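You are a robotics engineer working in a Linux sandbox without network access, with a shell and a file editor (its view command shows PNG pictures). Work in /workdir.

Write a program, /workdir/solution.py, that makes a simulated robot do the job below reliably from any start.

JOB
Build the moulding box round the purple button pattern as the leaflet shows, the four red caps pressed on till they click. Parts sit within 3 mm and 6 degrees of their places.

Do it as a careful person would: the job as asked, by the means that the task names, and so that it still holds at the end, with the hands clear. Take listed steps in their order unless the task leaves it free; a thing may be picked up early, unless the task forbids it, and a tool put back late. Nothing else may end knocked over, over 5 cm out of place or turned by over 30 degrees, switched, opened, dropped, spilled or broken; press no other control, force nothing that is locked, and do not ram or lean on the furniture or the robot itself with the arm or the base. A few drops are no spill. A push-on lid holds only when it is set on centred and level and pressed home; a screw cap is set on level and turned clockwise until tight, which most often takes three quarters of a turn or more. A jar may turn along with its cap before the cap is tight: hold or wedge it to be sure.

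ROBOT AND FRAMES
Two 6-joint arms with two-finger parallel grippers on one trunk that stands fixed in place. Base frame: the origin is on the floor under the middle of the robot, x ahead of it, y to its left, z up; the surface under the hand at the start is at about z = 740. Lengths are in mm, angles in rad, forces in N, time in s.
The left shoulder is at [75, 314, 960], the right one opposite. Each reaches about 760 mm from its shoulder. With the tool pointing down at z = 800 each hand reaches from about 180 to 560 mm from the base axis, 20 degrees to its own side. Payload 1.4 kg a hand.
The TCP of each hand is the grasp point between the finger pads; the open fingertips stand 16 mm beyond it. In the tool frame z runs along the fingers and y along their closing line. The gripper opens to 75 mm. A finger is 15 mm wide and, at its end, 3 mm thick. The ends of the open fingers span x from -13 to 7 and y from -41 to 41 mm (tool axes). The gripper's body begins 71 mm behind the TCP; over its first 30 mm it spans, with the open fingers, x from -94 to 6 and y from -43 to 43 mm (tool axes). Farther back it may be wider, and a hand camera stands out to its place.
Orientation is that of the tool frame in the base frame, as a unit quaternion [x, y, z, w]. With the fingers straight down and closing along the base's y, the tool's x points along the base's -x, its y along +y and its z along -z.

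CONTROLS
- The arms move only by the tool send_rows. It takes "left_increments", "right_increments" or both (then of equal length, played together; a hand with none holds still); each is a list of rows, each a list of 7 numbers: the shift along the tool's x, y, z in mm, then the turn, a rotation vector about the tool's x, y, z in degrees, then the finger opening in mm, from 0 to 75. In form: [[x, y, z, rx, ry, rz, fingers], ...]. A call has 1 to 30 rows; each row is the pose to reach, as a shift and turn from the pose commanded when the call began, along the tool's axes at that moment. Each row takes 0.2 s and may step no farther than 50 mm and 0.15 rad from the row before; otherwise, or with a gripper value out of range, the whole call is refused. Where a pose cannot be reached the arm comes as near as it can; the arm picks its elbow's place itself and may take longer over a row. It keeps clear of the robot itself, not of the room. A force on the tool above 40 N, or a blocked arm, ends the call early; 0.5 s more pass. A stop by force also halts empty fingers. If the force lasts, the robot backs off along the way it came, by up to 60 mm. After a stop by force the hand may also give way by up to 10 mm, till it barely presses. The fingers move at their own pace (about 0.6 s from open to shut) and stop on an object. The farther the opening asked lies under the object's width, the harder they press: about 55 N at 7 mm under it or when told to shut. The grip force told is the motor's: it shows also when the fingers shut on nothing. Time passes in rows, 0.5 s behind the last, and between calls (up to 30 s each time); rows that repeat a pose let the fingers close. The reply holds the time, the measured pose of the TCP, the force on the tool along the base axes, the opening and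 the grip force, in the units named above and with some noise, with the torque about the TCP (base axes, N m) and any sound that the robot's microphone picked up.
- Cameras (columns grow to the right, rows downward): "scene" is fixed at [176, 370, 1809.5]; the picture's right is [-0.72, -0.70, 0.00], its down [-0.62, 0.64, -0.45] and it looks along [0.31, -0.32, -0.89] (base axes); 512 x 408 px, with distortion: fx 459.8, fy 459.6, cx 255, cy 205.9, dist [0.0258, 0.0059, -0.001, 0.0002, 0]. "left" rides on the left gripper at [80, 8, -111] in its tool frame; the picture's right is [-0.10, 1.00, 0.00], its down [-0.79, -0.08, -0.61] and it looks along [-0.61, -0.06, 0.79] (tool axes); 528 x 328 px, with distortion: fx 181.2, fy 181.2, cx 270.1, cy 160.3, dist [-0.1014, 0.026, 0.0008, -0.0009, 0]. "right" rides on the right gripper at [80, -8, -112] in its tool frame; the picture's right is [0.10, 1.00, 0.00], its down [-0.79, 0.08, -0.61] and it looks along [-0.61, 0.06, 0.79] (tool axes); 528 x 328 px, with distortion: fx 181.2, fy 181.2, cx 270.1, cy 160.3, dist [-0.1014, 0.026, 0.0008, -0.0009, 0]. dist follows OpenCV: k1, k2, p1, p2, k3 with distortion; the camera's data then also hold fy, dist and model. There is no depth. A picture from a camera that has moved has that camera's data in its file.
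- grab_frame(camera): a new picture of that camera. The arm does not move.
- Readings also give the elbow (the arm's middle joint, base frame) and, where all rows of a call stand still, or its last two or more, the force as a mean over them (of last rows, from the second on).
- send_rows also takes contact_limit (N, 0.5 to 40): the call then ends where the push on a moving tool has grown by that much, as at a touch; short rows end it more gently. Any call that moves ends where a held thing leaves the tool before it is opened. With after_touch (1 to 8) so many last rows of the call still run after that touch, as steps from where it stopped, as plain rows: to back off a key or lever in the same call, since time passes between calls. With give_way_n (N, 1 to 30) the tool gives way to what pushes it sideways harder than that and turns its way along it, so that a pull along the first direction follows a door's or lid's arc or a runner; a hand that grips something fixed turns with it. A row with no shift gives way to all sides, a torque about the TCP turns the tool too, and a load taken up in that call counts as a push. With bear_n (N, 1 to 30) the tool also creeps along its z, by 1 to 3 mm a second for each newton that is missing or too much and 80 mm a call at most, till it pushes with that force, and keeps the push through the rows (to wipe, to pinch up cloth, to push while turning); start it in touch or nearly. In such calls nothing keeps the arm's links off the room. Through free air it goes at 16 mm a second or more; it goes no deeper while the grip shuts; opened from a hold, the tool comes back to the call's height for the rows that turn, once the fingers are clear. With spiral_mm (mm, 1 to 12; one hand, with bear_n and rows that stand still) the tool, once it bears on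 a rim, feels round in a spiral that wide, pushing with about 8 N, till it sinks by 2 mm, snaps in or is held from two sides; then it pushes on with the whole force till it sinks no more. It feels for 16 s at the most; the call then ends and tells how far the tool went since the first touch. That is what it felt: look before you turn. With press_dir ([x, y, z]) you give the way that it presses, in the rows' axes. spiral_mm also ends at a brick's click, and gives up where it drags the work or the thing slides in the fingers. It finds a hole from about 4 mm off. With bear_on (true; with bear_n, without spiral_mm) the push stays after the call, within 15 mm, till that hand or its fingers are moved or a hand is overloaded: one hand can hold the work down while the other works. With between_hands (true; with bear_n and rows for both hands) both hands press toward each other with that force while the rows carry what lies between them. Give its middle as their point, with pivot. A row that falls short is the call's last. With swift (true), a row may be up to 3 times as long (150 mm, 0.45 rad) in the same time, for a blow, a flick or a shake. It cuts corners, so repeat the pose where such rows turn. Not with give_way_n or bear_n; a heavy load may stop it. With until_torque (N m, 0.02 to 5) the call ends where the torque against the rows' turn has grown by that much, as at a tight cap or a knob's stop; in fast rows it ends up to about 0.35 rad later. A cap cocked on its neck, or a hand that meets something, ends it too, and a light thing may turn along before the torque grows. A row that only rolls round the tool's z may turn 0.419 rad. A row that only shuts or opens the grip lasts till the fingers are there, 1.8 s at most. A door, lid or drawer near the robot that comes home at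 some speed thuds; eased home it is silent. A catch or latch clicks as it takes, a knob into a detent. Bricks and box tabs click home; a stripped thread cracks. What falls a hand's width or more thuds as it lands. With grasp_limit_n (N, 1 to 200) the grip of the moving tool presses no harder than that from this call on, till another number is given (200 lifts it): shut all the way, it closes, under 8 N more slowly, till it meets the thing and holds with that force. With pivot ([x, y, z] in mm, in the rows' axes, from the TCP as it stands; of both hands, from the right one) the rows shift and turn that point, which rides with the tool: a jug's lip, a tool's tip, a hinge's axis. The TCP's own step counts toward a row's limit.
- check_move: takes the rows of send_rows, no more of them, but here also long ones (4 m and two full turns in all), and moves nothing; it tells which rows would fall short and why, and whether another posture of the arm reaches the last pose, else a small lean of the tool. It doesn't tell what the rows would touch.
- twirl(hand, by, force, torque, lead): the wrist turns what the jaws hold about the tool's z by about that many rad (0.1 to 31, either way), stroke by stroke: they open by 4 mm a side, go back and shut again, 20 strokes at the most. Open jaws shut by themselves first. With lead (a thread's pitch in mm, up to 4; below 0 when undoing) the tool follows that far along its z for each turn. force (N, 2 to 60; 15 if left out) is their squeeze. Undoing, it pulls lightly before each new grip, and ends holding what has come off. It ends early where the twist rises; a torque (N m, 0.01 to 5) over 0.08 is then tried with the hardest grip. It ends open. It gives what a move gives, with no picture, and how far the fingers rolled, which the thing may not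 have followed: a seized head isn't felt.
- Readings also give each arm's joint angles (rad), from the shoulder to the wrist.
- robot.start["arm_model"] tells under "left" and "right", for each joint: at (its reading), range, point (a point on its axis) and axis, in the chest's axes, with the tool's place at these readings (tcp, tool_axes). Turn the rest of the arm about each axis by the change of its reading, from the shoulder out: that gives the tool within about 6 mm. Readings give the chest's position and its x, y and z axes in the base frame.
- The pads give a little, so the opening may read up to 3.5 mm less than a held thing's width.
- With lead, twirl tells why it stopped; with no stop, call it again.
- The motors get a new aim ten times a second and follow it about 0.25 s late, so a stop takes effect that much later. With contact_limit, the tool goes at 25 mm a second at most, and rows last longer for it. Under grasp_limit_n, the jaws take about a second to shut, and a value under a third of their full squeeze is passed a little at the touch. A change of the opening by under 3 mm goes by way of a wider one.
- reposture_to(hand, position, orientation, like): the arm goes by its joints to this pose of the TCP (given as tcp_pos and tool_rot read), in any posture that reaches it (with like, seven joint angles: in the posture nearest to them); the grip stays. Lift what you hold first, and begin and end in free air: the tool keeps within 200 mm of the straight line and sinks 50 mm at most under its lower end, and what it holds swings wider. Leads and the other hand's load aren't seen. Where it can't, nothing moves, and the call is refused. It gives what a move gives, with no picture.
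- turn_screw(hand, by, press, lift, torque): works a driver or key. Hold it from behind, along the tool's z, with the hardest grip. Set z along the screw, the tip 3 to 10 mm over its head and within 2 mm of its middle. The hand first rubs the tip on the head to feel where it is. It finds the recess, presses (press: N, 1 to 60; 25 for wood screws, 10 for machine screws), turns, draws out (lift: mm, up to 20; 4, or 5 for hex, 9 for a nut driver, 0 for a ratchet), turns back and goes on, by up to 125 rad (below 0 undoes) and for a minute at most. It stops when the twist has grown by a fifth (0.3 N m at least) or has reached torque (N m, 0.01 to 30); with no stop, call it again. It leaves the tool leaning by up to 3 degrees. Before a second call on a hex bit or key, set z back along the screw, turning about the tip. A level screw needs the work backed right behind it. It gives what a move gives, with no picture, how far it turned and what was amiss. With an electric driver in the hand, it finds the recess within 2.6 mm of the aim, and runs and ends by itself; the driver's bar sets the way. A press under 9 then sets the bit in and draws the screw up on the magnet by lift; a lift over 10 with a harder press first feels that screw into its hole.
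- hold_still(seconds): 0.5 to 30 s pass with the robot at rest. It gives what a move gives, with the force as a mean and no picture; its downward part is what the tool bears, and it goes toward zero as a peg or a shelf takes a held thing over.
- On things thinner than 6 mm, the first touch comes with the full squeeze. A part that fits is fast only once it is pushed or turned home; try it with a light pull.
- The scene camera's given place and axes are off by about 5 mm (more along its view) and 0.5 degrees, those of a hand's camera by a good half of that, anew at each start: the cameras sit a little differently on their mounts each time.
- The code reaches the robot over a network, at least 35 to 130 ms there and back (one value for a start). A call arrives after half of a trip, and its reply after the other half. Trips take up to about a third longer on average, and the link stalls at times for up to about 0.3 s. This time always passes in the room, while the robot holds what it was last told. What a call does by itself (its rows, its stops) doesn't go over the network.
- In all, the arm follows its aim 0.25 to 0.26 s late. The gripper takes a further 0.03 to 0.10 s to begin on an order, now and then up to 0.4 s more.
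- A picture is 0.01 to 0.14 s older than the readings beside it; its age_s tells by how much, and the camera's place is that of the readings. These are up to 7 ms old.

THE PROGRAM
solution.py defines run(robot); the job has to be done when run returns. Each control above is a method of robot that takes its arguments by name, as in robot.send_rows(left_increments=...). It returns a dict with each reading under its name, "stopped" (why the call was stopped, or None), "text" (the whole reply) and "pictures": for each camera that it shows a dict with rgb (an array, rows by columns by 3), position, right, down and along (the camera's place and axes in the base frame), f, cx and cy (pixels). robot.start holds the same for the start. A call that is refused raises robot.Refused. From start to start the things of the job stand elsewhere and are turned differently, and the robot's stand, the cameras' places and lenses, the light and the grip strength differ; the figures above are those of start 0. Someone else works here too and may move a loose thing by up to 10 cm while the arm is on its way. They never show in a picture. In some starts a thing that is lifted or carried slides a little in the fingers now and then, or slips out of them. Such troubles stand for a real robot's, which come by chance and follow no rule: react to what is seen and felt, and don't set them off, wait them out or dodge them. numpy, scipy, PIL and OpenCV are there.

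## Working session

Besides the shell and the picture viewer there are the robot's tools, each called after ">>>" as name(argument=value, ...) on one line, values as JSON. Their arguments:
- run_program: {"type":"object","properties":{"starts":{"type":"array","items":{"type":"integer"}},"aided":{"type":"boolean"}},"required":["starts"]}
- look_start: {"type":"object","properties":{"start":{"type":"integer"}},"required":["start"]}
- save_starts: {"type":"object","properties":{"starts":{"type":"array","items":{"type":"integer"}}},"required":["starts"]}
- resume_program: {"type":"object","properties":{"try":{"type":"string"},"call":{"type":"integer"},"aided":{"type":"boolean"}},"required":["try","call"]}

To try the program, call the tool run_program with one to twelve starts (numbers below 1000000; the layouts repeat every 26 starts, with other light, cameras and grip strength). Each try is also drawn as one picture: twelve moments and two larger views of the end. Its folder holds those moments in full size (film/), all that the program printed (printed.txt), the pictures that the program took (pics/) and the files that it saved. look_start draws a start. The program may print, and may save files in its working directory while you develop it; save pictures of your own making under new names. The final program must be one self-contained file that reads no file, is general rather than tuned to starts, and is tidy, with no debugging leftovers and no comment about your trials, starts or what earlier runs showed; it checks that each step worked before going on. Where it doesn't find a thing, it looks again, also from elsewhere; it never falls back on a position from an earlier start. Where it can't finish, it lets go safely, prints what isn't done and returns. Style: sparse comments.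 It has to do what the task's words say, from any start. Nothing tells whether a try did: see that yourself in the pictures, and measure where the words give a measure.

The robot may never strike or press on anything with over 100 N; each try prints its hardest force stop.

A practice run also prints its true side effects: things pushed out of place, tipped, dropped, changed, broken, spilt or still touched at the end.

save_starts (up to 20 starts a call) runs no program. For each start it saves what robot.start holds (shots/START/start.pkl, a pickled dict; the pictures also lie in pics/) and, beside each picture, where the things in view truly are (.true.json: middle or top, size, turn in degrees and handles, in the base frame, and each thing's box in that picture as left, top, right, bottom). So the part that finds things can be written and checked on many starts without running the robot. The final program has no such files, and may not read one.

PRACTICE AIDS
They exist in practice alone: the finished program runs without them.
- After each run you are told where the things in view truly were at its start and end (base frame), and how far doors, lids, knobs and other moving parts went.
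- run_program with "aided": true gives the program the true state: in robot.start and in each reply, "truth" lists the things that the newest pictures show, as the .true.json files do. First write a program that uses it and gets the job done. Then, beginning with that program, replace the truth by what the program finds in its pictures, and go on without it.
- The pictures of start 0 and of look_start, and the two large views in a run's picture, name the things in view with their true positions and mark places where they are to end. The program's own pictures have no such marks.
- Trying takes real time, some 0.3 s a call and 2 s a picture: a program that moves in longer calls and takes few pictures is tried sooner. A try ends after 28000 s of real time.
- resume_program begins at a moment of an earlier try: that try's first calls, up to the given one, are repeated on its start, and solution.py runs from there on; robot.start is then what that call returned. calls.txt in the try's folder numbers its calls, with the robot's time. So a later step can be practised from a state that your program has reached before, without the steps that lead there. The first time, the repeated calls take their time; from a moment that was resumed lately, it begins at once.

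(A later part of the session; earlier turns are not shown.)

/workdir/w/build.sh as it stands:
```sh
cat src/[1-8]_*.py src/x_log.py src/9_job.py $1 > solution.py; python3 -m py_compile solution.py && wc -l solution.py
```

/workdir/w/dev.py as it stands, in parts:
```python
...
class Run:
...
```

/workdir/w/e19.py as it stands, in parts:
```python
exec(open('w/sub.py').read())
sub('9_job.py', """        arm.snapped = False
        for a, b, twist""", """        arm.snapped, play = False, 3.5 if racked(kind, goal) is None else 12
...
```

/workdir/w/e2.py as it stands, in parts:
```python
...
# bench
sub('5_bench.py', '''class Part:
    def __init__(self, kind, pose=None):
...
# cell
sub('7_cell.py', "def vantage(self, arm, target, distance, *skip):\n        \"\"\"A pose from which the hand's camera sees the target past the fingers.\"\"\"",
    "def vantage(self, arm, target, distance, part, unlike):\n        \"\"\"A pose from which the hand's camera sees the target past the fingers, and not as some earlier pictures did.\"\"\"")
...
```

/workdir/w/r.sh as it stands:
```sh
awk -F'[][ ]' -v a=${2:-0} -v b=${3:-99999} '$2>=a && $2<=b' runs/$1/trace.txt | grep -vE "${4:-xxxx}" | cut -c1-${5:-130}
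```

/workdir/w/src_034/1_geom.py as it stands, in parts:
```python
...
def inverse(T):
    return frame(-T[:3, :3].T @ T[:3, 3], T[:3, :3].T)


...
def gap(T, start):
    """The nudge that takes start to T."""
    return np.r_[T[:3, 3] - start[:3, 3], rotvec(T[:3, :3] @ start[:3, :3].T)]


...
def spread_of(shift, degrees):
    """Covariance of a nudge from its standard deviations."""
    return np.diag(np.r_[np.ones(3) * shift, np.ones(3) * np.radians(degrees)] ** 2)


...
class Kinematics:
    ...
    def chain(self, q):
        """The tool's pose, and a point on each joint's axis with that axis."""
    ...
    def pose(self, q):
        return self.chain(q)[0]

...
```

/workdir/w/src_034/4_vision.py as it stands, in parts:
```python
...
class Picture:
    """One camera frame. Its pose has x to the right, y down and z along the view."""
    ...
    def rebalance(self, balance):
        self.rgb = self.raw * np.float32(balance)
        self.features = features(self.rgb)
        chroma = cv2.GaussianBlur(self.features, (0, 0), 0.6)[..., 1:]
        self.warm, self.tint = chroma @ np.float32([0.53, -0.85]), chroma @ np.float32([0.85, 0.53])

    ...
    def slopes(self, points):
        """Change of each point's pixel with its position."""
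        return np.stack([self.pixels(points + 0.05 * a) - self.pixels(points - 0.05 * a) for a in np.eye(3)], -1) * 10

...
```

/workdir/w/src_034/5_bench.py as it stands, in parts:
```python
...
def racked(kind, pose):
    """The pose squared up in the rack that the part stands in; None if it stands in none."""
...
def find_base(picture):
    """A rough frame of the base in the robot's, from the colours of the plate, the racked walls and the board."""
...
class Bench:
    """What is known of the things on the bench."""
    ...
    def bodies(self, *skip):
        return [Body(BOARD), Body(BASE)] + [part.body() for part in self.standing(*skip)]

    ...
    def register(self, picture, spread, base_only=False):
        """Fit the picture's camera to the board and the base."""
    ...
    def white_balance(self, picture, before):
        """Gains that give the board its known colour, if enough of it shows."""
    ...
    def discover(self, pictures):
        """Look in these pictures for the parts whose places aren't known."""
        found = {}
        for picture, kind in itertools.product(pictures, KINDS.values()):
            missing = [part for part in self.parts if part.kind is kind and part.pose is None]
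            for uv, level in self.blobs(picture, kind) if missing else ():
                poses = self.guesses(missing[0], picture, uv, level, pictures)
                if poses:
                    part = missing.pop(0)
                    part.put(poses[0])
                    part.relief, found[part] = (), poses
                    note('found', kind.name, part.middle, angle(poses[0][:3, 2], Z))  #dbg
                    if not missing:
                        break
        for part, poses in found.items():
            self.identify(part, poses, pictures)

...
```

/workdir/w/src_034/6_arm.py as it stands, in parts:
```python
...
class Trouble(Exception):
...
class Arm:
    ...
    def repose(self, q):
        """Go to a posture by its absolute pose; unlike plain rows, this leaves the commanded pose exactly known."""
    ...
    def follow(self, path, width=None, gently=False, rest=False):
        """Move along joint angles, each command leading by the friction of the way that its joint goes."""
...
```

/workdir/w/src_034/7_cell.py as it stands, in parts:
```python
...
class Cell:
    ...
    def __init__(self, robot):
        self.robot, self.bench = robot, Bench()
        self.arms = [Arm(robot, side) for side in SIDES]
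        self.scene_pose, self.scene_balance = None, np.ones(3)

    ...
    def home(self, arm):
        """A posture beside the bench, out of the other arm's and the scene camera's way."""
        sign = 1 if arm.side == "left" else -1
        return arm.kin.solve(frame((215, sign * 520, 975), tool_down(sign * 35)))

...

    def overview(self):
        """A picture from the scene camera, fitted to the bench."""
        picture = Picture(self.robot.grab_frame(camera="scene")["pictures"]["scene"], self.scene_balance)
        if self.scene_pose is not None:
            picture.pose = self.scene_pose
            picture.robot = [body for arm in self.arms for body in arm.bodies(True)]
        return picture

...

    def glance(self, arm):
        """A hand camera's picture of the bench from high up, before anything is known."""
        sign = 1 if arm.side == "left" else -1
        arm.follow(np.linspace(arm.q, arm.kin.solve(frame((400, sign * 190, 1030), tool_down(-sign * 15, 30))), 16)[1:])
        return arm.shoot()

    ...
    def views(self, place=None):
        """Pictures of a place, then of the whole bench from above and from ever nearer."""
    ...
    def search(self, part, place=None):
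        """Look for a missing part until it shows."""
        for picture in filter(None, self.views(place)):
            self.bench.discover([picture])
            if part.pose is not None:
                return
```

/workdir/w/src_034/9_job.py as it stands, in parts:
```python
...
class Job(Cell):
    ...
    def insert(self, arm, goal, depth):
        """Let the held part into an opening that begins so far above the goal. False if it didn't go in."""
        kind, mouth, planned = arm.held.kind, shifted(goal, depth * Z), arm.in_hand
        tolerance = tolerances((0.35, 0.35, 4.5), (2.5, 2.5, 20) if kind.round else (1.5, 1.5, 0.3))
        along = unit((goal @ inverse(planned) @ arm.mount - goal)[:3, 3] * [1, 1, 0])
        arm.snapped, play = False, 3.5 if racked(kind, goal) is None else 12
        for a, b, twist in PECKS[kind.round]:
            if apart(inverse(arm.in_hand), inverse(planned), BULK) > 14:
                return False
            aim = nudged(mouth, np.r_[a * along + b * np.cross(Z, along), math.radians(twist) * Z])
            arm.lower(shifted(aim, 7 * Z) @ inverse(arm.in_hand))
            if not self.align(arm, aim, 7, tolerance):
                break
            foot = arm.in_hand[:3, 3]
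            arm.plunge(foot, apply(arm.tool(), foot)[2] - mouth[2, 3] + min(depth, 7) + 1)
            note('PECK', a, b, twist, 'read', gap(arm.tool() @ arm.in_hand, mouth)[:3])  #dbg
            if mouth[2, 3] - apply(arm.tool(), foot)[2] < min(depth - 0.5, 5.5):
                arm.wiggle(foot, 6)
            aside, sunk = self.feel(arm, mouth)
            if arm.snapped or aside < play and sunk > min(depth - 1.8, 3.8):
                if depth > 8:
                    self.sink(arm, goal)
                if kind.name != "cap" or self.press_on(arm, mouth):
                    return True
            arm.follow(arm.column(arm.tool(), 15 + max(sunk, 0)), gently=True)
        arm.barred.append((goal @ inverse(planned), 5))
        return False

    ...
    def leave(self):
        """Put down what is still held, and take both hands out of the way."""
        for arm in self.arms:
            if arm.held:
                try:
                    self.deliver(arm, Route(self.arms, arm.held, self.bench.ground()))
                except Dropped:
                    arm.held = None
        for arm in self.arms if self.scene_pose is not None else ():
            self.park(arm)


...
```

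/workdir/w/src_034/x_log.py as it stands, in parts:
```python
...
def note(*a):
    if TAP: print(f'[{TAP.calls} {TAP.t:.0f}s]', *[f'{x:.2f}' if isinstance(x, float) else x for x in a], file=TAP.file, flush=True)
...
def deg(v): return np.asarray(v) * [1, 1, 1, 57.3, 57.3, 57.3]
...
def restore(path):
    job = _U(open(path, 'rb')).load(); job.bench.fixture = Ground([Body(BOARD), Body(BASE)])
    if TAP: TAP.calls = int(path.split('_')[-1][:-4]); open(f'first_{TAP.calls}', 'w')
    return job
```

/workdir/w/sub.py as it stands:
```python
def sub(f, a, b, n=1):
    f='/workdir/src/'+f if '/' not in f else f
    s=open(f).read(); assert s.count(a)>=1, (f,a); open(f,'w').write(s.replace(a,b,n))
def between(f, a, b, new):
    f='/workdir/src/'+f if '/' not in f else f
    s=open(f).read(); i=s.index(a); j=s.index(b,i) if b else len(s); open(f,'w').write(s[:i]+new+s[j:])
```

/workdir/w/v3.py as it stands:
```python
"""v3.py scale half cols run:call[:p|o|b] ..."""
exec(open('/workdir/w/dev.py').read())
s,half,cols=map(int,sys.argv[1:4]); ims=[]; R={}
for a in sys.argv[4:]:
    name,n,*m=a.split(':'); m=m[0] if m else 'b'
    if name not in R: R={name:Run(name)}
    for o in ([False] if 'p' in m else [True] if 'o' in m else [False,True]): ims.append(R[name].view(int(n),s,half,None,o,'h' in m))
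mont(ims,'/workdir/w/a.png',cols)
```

```bash
cd /workdir; cat > w/e20.py <<'EOF'
exec(open('w/sub.py').read())
between('7_cell.py', '    def overview(self):', '    def glance(self, arm):', '''    def scene(self):
        return Picture(self.robot.grab_frame(camera="scene")["pictures"]["scene"])

    def overview(self):
        """A picture from the scene camera, fitted to the bench; None while the arms have always hidden too much of it."""
        picture = self.scene()
        picture.robot = [body for arm in self.arms for body in arm.bodies(True)]
        for arm in self.arms:
            if self.scene_pose is None:
                picture.pose = arm.calibration.stand @ picture.read
                fit = self.bench.register(picture, spread_of(8, 1.5))
                note('scene', fit.quality, fit.count)  #dbg
                if fit.quality > 0.75 and fit.count > 100:
                    self.scene_pose = inverse(fit.motion) @ picture.pose
        if self.scene_pose is None:
            return None
        picture.pose = self.scene_pose
        picture.rebalance(self.bench.white_balance(picture, np.ones(3)))
        return picture

    def orient(self):
        """Find the base in the scene camera's picture, else in the hands'."""
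        for arm in self.arms:
            arm.follow(np.linspace(arm.q, self.home(arm), 10)[1:])
            arm.repose(self.home(arm))
        scene = self.scene()
        for picture in itertools.chain([scene], map(self.glance, self.arms)):
            picture.pose = inverse(find_base(picture)) @ picture.read
            swivel = np.r_[np.cross(Z, picture.pose[:3, 3]), Z] * 0.05
            spread = spread_of((10, 10, 6), 0.5 if picture is scene else 4) + np.outer(swivel, swivel)
            fit = self.bench.register(picture, spread)
            if fit.quality > 0.45:
                break
        else:
            raise Trouble("the base was not found")
        for arm in self.arms:
            arm.calibration.stand = inverse(fit.motion) @ picture.pose @ inverse(picture.read)
        self.oriented = True

''')
sub('7_cell.py', 'self.scene_pose, self.scene_balance = None, np.ones(3)', 'self.oriented, self.scene_pose = False, None')
sub('9_job.py', 'if self.scene_pose is not None else ()', 'if self.oriented else ()')
sub('5_bench.py', '''        found = {}
        for picture, kind''', '''        found, pictures = {}, list(filter(None, pictures))
        for picture, kind''')
sub('7_cell.py', 'for picture in filter(None, self.views(place)):', 'for picture in self.views(place):')
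EOF
python3 w/e20.py; grep -n "scene_balance\|scene_pose" src/*.py
cat > w/s3.py <<'EOF'
exec(open('/workdir/w/dev.py').read())
bench=Bench()
for d in sorted(glob.glob('/workdir/runs/0[23][0-9]_*')):
    name=d.split('/')[-1]; fs=sorted(glob.glob(f'{d}/state_0_*.pkl'))
    if not fs or name[:3] in ('032','033') or name<'020': continue
    try: job=restore(fs[0])
    except Exception as e: print(name,e); continue
    R=Run(name); n=int(fs[0].split('_')[-1][:-4])
    if n>60: continue
    out=''
    for k in range(1,min(R.kept)):
        if R.log[k][0]!='grab_frame': continue
        cam,data=list(R.log[k][2]['pictures'].items())[0]; picture=Picture(data)
        picture.pose = inverse(find_base(picture)) @ picture.read
        swivel = np.r_[np.cross(Z, picture.pose[:3, 3]), Z] * 0.05
        spread = spread_of((10, 10, 6), 0.5 if cam=='scene' else 4) + np.outer(swivel, swivel)
        fit = bench.register(picture, spread)
        stand=inverse(fit.motion) @ picture.pose @ inverse(picture.read)
        out+=f' | {cam} {fit.quality:.2f} {fit.count} {deg(gap(inverse(stand),inverse(job.arms[0].calibration.stand))).round()}'
    print(name,out,flush=True)
EOF
export OMP_NUM_THREADS=1; python3 w/s3.py
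```

```text
src/7_cell.py:14:        self.oriented, self.scene_pose = False, None
src/7_cell.py:41:            if self.scene_pose is None:
src/7_cell.py:46:                    self.scene_pose = inverse(fit.motion) @ picture.pose
src/7_cell.py:47:        if self.scene_pose is None:
src/7_cell.py:49:        picture.pose = self.scene_poseTraceback (most recent call last):
  File "/workdir/w/s3.py", line 8, in <module>
    R=Run(name); n=int(fs[0].split('_')[-1][:-4])
  File "<string>", line 44, in __init__
FileNotFoundError: [Errno 2] No such file or directory: '/workdir/runs/020_start59/log.pkl'
```

```bash
cd /workdir; sed -i "s/if not fs or/if not os.path.exists(d+'\/log.pkl') or not fs or/" w/s3.py; export OMP_NUM_THREADS=1; python3 w/s3.py; df -h . | tail -1; ls shots | wc -l
```

```text
028_start78  | scene 0.09 889 [251.  17.  -5.  -1.  -1.   3.] | left 0.90 853 [ 8.  7.  4.  1. -2. -1.]
028_start88  | scene 0.90 790 [ 9. -4.  3. -0. -1.  0.]
028_start96  | scene 0.88 811 [-5.  4.  6.  0. -1.  0.]
029_start105  | scene 0.56 1143 [-24.  -7.  11.  -0.  -0.  -0.]
029_start112  | scene 0.91 801 [-20.  11.   2.  -0.  -1.  -0.]
029_start115  | scene 0.85 859 [20.  5. -8. -0. -0.  0.]
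029_start118  | scene 0.92 721 [ 8. -6.  9. -0. -1. -0.]
029_start119  | scene 0.96 951 [ 6.  9.  9.  0. -1. -0.]
029_start121  | scene 0.85 849 [15.  4.  7. -0. -1.  0.]
029_start122  | scene 0.86 611 [-12.   9.  10.   1.  -1.   0.]
029_start124  | scene 0.55 690 [ -0.   6. -11.   0.  -0.   0.]
029_start125  | scene 0.87 823 [ 9.  8.  6.  0. -1.  1.]
029_start129  | scene 0.87 898 [16. 11.  7.  0. -1.  1.]
030_start0  | scene 0.85 759 [12. -4. 10. -0. -1. -0.]
030_start11  | scene 0.80 961 [29. -8.  9. -0. -1. -0.]
030_start12  | scene 0.92 1016 [ 6.  8. -2.  0. -1.  0.]
030_start15  | scene 0.59 821 [16.  4.  7. -0. -1.  0.]
030_start20  | scene 0.90 802 [  0. -10.  14.  -0.  -1.  -0.]
030_start3  | scene 0.94 864 [ 9. 13. -6.  0. -0. -0.]
030_start4  | scene 0.77 728 [ 5. -5.  3. -0. -1. -0.]
030_start8  | scene 0.89 580 [-14.   2.   3.  -0.  -1.  -0.]
034_start156  | scene 0.92 727 [ 1. -3. -2. -0. -1.  0.]
034_start157  | scene 0.92 920 [-14. -11.  10.  -1.  -1.  -0.]
034_start158  | scene 0.07 1154 [-127. -261.    3.    0.   -0.    9.] | left 0.92 856 [  2. -14.  11.  -2.  -0.  -1.]
034_start159  | scene 0.90 916 [ 2.  0.  3. -0. -0. -0.]
034_start160  | scene 0.90 608 [29. -8.  3. -0. -1. -0.]
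034_start162  | scene 0.88 455 [ 4.  8.  7.  0. -1.  0.]
034_start164  | scene 0.84 865 [-19.  -1.  -5.  -0.  -0.   0.]
034_start166  | scene 0.07 1108 [-21. -29.  -7.   0.  -0.  22.] | left 0.96 889 [13. -6.  9. -1. -2.  0.]
034_start167  | scene 0.09 1189 [  27. -211.   11.    0.   -2.   23.] | left 0.92 905 [ 34. -15.  20.  -2.  -4.   0.]
034_start174  | scene 0.86 715 [-5. 10.  4.  0. -1.  0.]
/dev/vda        252G   11G   72G  13% /
26
```

```bash
cd /workdir; sh w/r.sh 034_start166 470 530 "identify|gauge|wide" 150; export OMP_NUM_THREADS=1; python3 w/v3.py 3 90 2 034_start166:506:b 034_start166:510:b
```

```text
[471 656s] look right q 0.92 376 [-0.89  0.16  0.09 -0.19 -0.03 -0.05] sd [0.35 0.14 0.32 0.06 0.09 0.06]
[471 656s] locate bridge 2 0.88 [-0.1   0.16 -0.05 -0.1  -0.12 -0.16] [ 114.38 -341.9    12.01] 0.13
[471 656s] settle [-2.23  4.17  0.88 -0.33 -0.27  0.26]
[472 659s] settle [-1.09  1.42  0.96 -0.92 -0.52 -0.43]
[473 660s] settle [ 0.61  1.24 -1.68  0.09 -0.14  0.18]
[474 662s] kick [  0.     6.31   0.   -10.    -6.3    0.24] [ -2.21  10.73  -0.24 -10.12 -10.05  -0.59]
[474 662s] settle [ 0.82  0.08  2.17 -0.13 -0.19 -0.11]
[475 663s] kick [ 0.    0.    0.   -7.67 -0.23  0.64] [-0.34  0.62 -0.12 -9.15 -0.06 -0.08]
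[475 663s] settle [-0.89 -0.16  1.05 -0.18  0.3  -0.11]
[476 663s] look right q 0.92 287 [ 0.36 -0.01  0.28  0.08 -0.04 -0.03] sd [0.32 0.15 0.25 0.05 0.08 0.06]
[476 663s] locate bridge 2 0.76 [-0.39 -0.14  0.18 -0.16  0.17  0.04] [ 114.03 -342.01   12.19] 0.36
[479 666s] shut 1.23 29.50 30
[480 666s] look right q 0.91 291 [ 0.08 -0.07 -0.22  0.   -0.04 -0.02] sd [0.46 0.2  0.34 0.07 0.13 0.08]
[482 668s] look right q 0.93 357 [-0.6  -0.16 -0.23 -0.11  0.08 -0.01] sd [0.29 0.12 0.26 0.05 0.08 0.05]
[482 668s] DELIVER True [ 0.   0.  56.1] tilt 0.00 lean 48.75 depth 6.80
[486 676s] look right q 0.95 618 [-0.35  0.37 -0.08  0.11 -0.23 -0.04] sd [0.13 0.23 0.22 0.05 0.1  0.06]
[488 678s] look right q 0.94 663 [ 0.2   0.07  0.65 -0.02 -0.1   0.03] sd [0.09 0.19 0.16 0.04 0.08 0.05]
[488 678s] ALIGN [ 1.63  3.86 -0.49  0.57 -0.49  0.13]
[488 678s] settle [ 1.63  3.86 -0.49  0.57 -0.48  0.13]
[489 680s] kick [  0.     0.     0.   -18.89  -5.22   1.01] [ -0.87  -0.18   3.8  -21.28  -9.84   2.28]
[489 680s] settle [ 0.3   0.1  -1.16 -0.41 -0.16 -0.02]
[490 680s] look right q 0.95 661 [ 0.41 -0.17 -0.24 -0.05 -0.13 -0.13] sd [0.08 0.16 0.14 0.03 0.07 0.05]
[490 680s] ALIGN [ 0.49 -0.49 -0.79 -0.53 -0.61 -0.2 ]
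[490 680s] settle [ 0.49 -0.49 -0.79 -0.53 -0.61 -0.2 ]
[491 681s] kick [ 0.    0.    0.   -0.94  4.07  1.33] [-1.37 -0.66  0.65  0.25  1.4   0.63]
[491 681s] settle [ 0.63 -0.36 -0.69 -0.5  -0.59 -0.17]
[492 682s] kick [ 0.    0.    0.   -2.12  4.19  0.46] [-0.41 -0.22  0.08  0.08  1.57  0.47]
[492 682s] settle [ 0.58 -0.2  -0.78 -0.47 -0.55 -0.13]
[493 683s] kick [ 0.    0.    0.   -2.36  3.36  0.03] [-0.25  0.3  -0.21 -0.28 -0.08 -0.05]
[493 683s] settle [ 0.57 -0.29 -0.84 -0.48 -0.54 -0.13]
[494 684s] kick [ 0.    0.    0.   -2.05  3.64 -0.02] [ 0.35  0.15  0.07 -2.97  1.35 -0.23]
[494 684s] settle [ 0.12 -0.52 -1.25 -0.54 -0.43 -0.1 ]
[495 685s] kick [0.   0.   0.   0.92 2.31 0.26] [-0.03 -0.32  0.5  10.79  0.68  0.21]
[495 685s] settle [ 1.05  0.92 -0.13 -0.22 -0.64 -0.08]
[496 686s] kick [ 0.    0.    0.   -7.93  1.84  0.09] [ 0.43  0.2  -0.68 -3.89 -0.17 -0.19]
[496 686s] settle [ 0.68  0.5  -0.63 -0.31 -0.58 -0.08]
[497 687s] kick [ 0.    0.    0.   -4.82  1.58  0.38] [ 0.71 -0.14  0.19 -1.57  1.26 -0.22]
[497 687s] settle [ 0.43  0.63 -0.77 -0.3  -0.52 -0.04]
[498 688s] kick [ 0.    0.    0.   -3.89  0.02  0.76] [ 0.43  0.1   0.57 -1.61 -0.35  0.13]
[498 688s] settle [ 0.32  0.51 -0.7  -0.36 -0.5  -0.04]
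[499 688s] look right q 0.97 648 [-0.16  0.06 -0.21 -0.    0.03  0.02] sd [0.07 0.14 0.12 0.03 0.06 0.04]
[499 688s] ALIGN [ 0.19  0.48 -0.29 -0.27 -1.   -0.16]
[499 688s] settle [ 0.19  0.48 -0.29 -0.26 -1.   -0.16]
[500 690s] kick [ 0.    0.    0.   -1.97 -0.15  4.05] [ 0.08  0.1  -0.24  1.39 -0.15  4.05]
[500 690s] settle [ 0.27  0.46 -0.25 -0.38 -1.02 -0.05]
[501 691s] kick [ 0.    0.    0.   -2.59 -0.09  1.06] [-0.2  -0.19  1.19 -1.63  0.06 -0.21]
[501 691s] settle [ 0.29  0.47  0.01 -0.39 -1.   -0.06]
[502 692s] kick [ 0.    0.    0.   -2.74  0.    1.12] [-0.12  0.35 -0.66  0.2  -0.   -0.07]
[502 692s] settle [ 0.24  0.38 -0.15 -0.39 -1.   -0.06]
[503 693s] kick [ 0.    0.    0.   -2.25  0.09  1.14] [-0.34 -0.45 -0.97 -3.63 -0.37  0.14]
[503 693s] settle [-0.19 -0.4  -0.96 -0.55 -0.91 -0.08]
[504 694s] kick [0.   0.   0.   2.19 0.65 1.01] [-0.18  0.26  0.45  5.06  0.   -0.02]
[504 694s] settle [ 0.23  0.14 -0.37 -0.43 -1.   -0.08]
[505 694s] look right q 0.96 654 [ 0.28  0.14  0.14  0.03 -0.05  0.02] sd [0.07 0.14 0.12 0.03 0.05 0.04]
[505 694s] ALIGN [ 0.37  0.65 -0.53 -0.62 -0.65  0.  ]
[505 694s] settle [ 0.37  0.65 -0.53 -0.61 -0.65  0.  ]
[506 695s] kick [ 0.    0.    0.   -3.74 -0.41 -0.33] [ 0.63  0.2   0.46 -4.14  0.1   0.88]
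[506 695s] settle [-0.05  0.23 -0.78 -0.77 -0.56  0.04]
[507 697s] PECK 0 0 0 read [1.72 1.14 3.31]
[510 700s] look right q 0.94 677 [ 0.45 -0.48 -0.4  -0.01  0.02 -0.08] sd [0.11 0.26 0.22 0.05 0.11 0.07]
[510 700s] FEEL [ 2.21  1.62  5.15  1.22 -0.24 -0.15] read [2.66 0.9  4.7 ]
[513 704s] look right q 0.94 672 [-0.65 -0.13 -0.65 -0.09  0.07  0.02] sd [0.07 0.14 0.12 0.03 0.05 0.04]
[513 704s] ALIGN [ 0.77  3.03  1.13  0.9  -0.59 -0.04]
[513 704s] settle [ 0.77  3.03  1.13  0.89 -0.59 -0.04]
[514 705s] kick [  0.     0.     0.   -11.77  -5.81   6.32] [ -1.13  -2.18  -0.26 -12.52  -8.88   6.08]
[514 705s] settle [ 0.27 -0.62  0.02 -0.05 -0.52 -0.16]
[515 706s] kick [0.   0.   0.   0.47 3.5  1.34] [-0.91 -0.14  0.23  0.24  1.75  0.78]
[515 706s] settle [ 0.33 -0.47 -0.   -0.02 -0.48 -0.1 ]
[516 707s] kick [ 0.    0.    0.   -0.38  3.11  0.15] [-0.1   0.64  0.02 -0.46  5.97 -0.62]
[516 707s] settle [-0.2   0.37 -0.45  0.17 -0.29  0.05]
[517 708s] kick [ 0.    0.    0.    0.04 -2.09  0.6 ] [-1.04 -0.35 -0.21  0.3  -7.5  -0.2 ]
[517 708s] settle [ 0.59 -0.9   0.05 -0.04 -0.51 -0.19]
[518 709s] kick [ 0.    0.    0.   -0.45  5.76  0.22] [ 1.05  0.03  0.2  -0.07  7.59  0.82]
[518 709s] settle [-0.19  0.4  -0.48  0.16 -0.29  0.07]
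[519 710s] kick [ 0.    0.    0.   -0.16 -2.19  0.15] [-0.95 -0.5  -0.04  0.19 -6.39 -0.93]
[519 710s] settle [ 0.49 -0.63 -0.03  0.01 -0.48 -0.15]
[520 711s] kick [ 0.    0.    0.   -0.71  4.45  0.34] [-0.1   0.25  0.07  0.04  4.29  0.09]
[520 711s] settle [ 0.18 -0.02 -0.3   0.13 -0.36 -0.03]
[521 711s] look right q 0.96 658 [-0.13  0.12  0.04 -0.02 -0.    0.04] sd [0.07 0.13 0.11 0.03 0.05 0.04]
[521 711s] ALIGN [-0.26  0.59  0.32  0.39 -0.63  0.15]
[521 711s] settle [-0.26  0.59  0.32  0.39 -0.62  0.15]
[522 713s] kick [ 0.    0.    0.   -0.46 -3.25 -0.85] [ 0.69 -0.6   0.28  0.05 -4.64  0.4 ]
[522 713s] settle [ 0.08  0.04  0.75  0.25 -0.76  0.04]
[523 713s] look right q 0.95 662 [ 0.23 -0.31 -0.15 -0.04 -0.02 -0.04] sd [0.06 0.13 0.11 0.03 0.05 0.04]
[523 713s] ALIGN [ 0.1  -0.18  0.3   0.26 -0.37 -0.07]
[524 715s] PECK 0 0.80 0 read [2.36 0.86 4.18]
[527 718s] look right q 0.90 707 [ 0.86 -0.11  0.39  0.05 -0.02 -0.21] sd [0.1  0.26 0.2  0.05 0.1  0.08]
[527 718s] FEEL [ 2.04  0.11 -0.91 -0.21 -0.37 -0.06] read [ 2.93 -0.6  -0.46]
[530 721s] look right q 0.94 667 [-0.25  0.   -0.9  -0.02  0.07 -0.01] sd [0.07 0.14 0.12 0.03 0.05 0.04]
[530 721s]   refutes 103 0.83 126 0.39
[530 721s] SLID [-2.14 -0.11  2.44 -0.13  1.61  0.99]
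[530 721s] ALIGN [ 3.29  3.99  0.56  1.55 -0.82 -0.36]
[530 721s] settle [ 3.29  3.99  0.56  1.54 -0.82 -0.36]Traceback (most recent call last):
  File "/workdir/w/v3.py", line 7, in <module>
    for o in ([False] if 'p' in m else [True] if 'o' in m else [False,True]): ims.append(R[name].view(int(n),s,half,None,o,'h' in m))
                                                                                         ~~~~~~~~~~~~^^^^^^^^^^^^^^^^^^^^^^^^^^^^^^^
  File "<string>", line 59, in view
  File "<string>", line 48, in pic
IndexError: list index out of range
```

View /workdir/w/a.png

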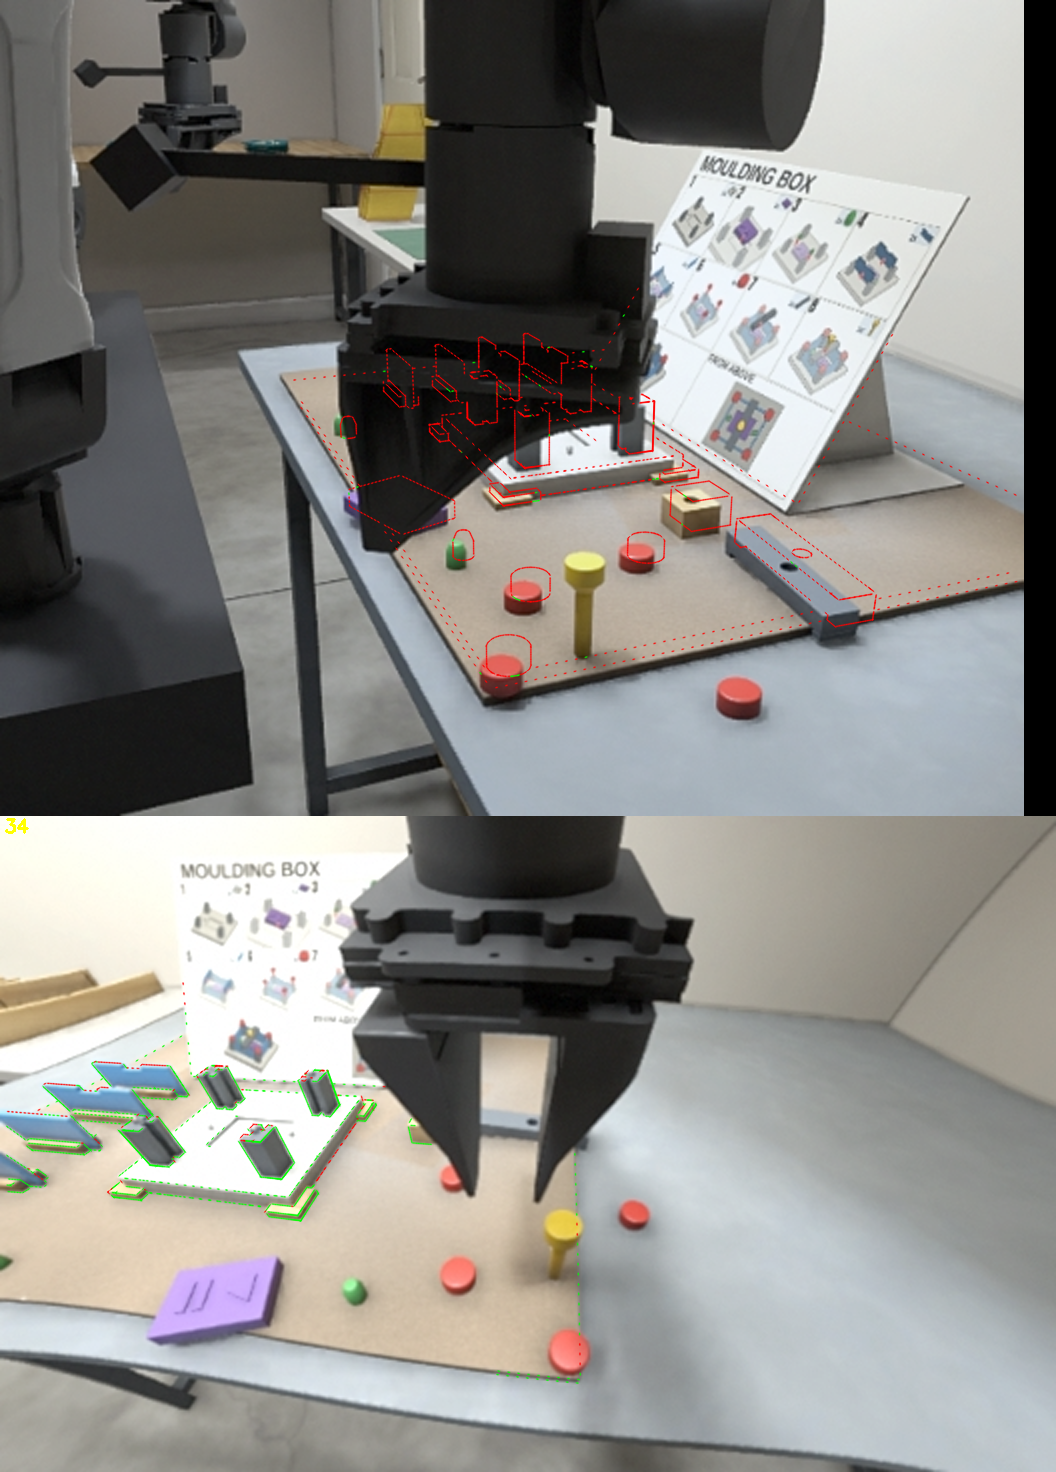

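```bash
cd /workdir; for d in runs/034_* runs/029_*; do awk '/===== bridge/,/===== pin/' $d/trace.txt | grep -E "PECK|FEEL" | head -2 | tr '\n' ' ' | cut -c1-170; echo; done
cat > w/e21.py <<'EOF'
exec(open('w/sub.py').read())
sub('9_job.py', '''        arm.snapped, play = False, 3.5 if racked(kind, goal) is None else 12
''', '''        arm.snapped, play = False, 3.5 if racked(kind, goal) is None else 12
        arc = arm.slopes(planned[:3, 3])[:, 1]
        lead = -3 * arc[0] / arc[2] * X * (kind.name == "bridge")  # its feet pass the walls before it enters the notches
''')
sub('9_job.py', 'np.r_[a * along + b', 'np.r_[lead + a * along + b')
EOF
python3 w/e21.py
```

```text
[471 627s] PECK 0 0 0 read [-0.57 -0.44 -1.24] [474 630s] FEEL [ 0.85  0.54 -6.54 -0.48  0.21 -0.09] read [ 0.99  0.5  -6.25] 

[498 661s] PECK 0 0 0 read [-1.45 -0.98 -6.43] [500 662s] FEEL [-0.7  -0.3  -5.63 -0.01  1.18  0.05] read [-0.81 -0.39 -5.7 ] 

[548 763s] PECK 0 0 0 read [-1.25 -1.27 -6.37] [550 764s] FEEL [-0.79 -0.84 -5.72 -0.18  1.06  0.01] read [-1.38 -1.07 -6.  ] 

[524 686s] PECK 0 0 0 read [-1.09 -0.44 -6.7 ] [526 686s] FEEL [-0.63 -0.25 -5.87 -0.1   0.87 -0.03] read [-0.57 -0.58 -6.22] 

[524 734s] PECK 0 0 0 read [-1.22 -1.24 -6.48] [526 735s] FEEL [-0.65 -0.86 -5.92 -0.53  0.88 -0.13] read [-0.94 -0.96 -6.02] 

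[489 697s] PECK 0 0 0 read [-0.5  -0.71 -1.49] [492 700s] FEEL [ 1.28 -1.03  0.11 -0.03  0.2  -0.08] read [ 1.51 -1.   -0.27] 

[540 750s] PECK 0 0 0 read [-0.75 -0.56 -5.99] [542 751s] FEEL [-1.21  0.26 -6.02  0.17  1.14 -0.08] read [-0.53 -0.19 -5.27] 

[507 697s] PECK 0 0 0 read [1.72 1.14 3.31] [510 700s] FEEL [ 2.21  1.62  5.15  1.22 -0.24 -0.15] read [2.66 0.9  4.7 ] 

[432 594s] PECK 0 0 0 read [ 0.09  0.38 -0.25] [435 597s] FEEL [ 2.35  0.31 -6.66 -0.44 -0.14  0.11] read [ 2.23  0.72 -6.73] 

[636 869s] PECK 0 0 0 read [ 0.55  0.57 -0.25] [639 872s] FEEL [ 1.32 -0.02 -6.19 -0.48  0.39 -0.19] read [ 1.7  -0.42 -5.67] 

[563 746s] PECK 0 0 0 read [-1.58 -0.65 -7.21] [565 747s] FEEL [-1.1  -0.25 -5.72 -0.12  1.09  0.24] read [-0.96 -0.57 -6.18] 

[484 656s] PECK 0 0 0 read [-1.14 -0.44 -4.29] [487 659s] FEEL [ 1.11  0.16 -6.62  0.11  0.44 -0.16] read [ 1.65  0.4  -4.44] 

[565 795s] PECK 0 0 0 read [-0.97 -1.05 -6.23] [567 796s] FEEL [-0.42 -0.64 -5.61 -0.64  0.8   0.  ] read [-0.56 -0.83 -5.65] 

[510 734s] PECK 0 0 0 read [-0.04  0.03 -1.81] [513 737s] FEEL [ 1.63  0.07 -4.64 -2.35  0.22 -0.25] read [ 1.95 -0.05 -4.71] 

[466 659s] PECK 0 0 0 read [-0.1   0.24 -1.18] [469 662s] FEEL [ 3.3  -0.37 -1.29  0.76 -0.31 -0.16] read [ 3.31 -0.26 -1.83] 


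[654 992s] PECK 0 0 0 read [-1.27 -0.51 -4.43] [657 995s] FEEL [ 8.22 -0.37 -1.46 -1.82  0.61 -0.37] read [ 8.26 -0.41 -1.75] 

[505 697s] PECK 0 0 0 read [-0.44 -0.14 -0.93] [508 700s] FEEL [ 1.24 -0.35 -6.28 -0.43  0.49 -0.12] read [ 1.02 -0.08 -6.25] 

[509 707s] PECK 0 0 0 read [-1.45 -1.15 -7.74] [511 708s] FEEL [-1.96 -0.64 -6.45 -1.05  0.27  0.55] read [-2.35 -0.78 -7.48] 

[512 695s] PECK 0 0 0 read [-1.66 -1.14 -5.24] [515 698s] FEEL [ 1.57  0.81 -6.2   0.26  0.51 -0.1 ] read [ 1.64  0.53 -5.6 ] 
```

```bash
cd /workdir; sh w/build.sh
```

```text
2576 solution.py
```

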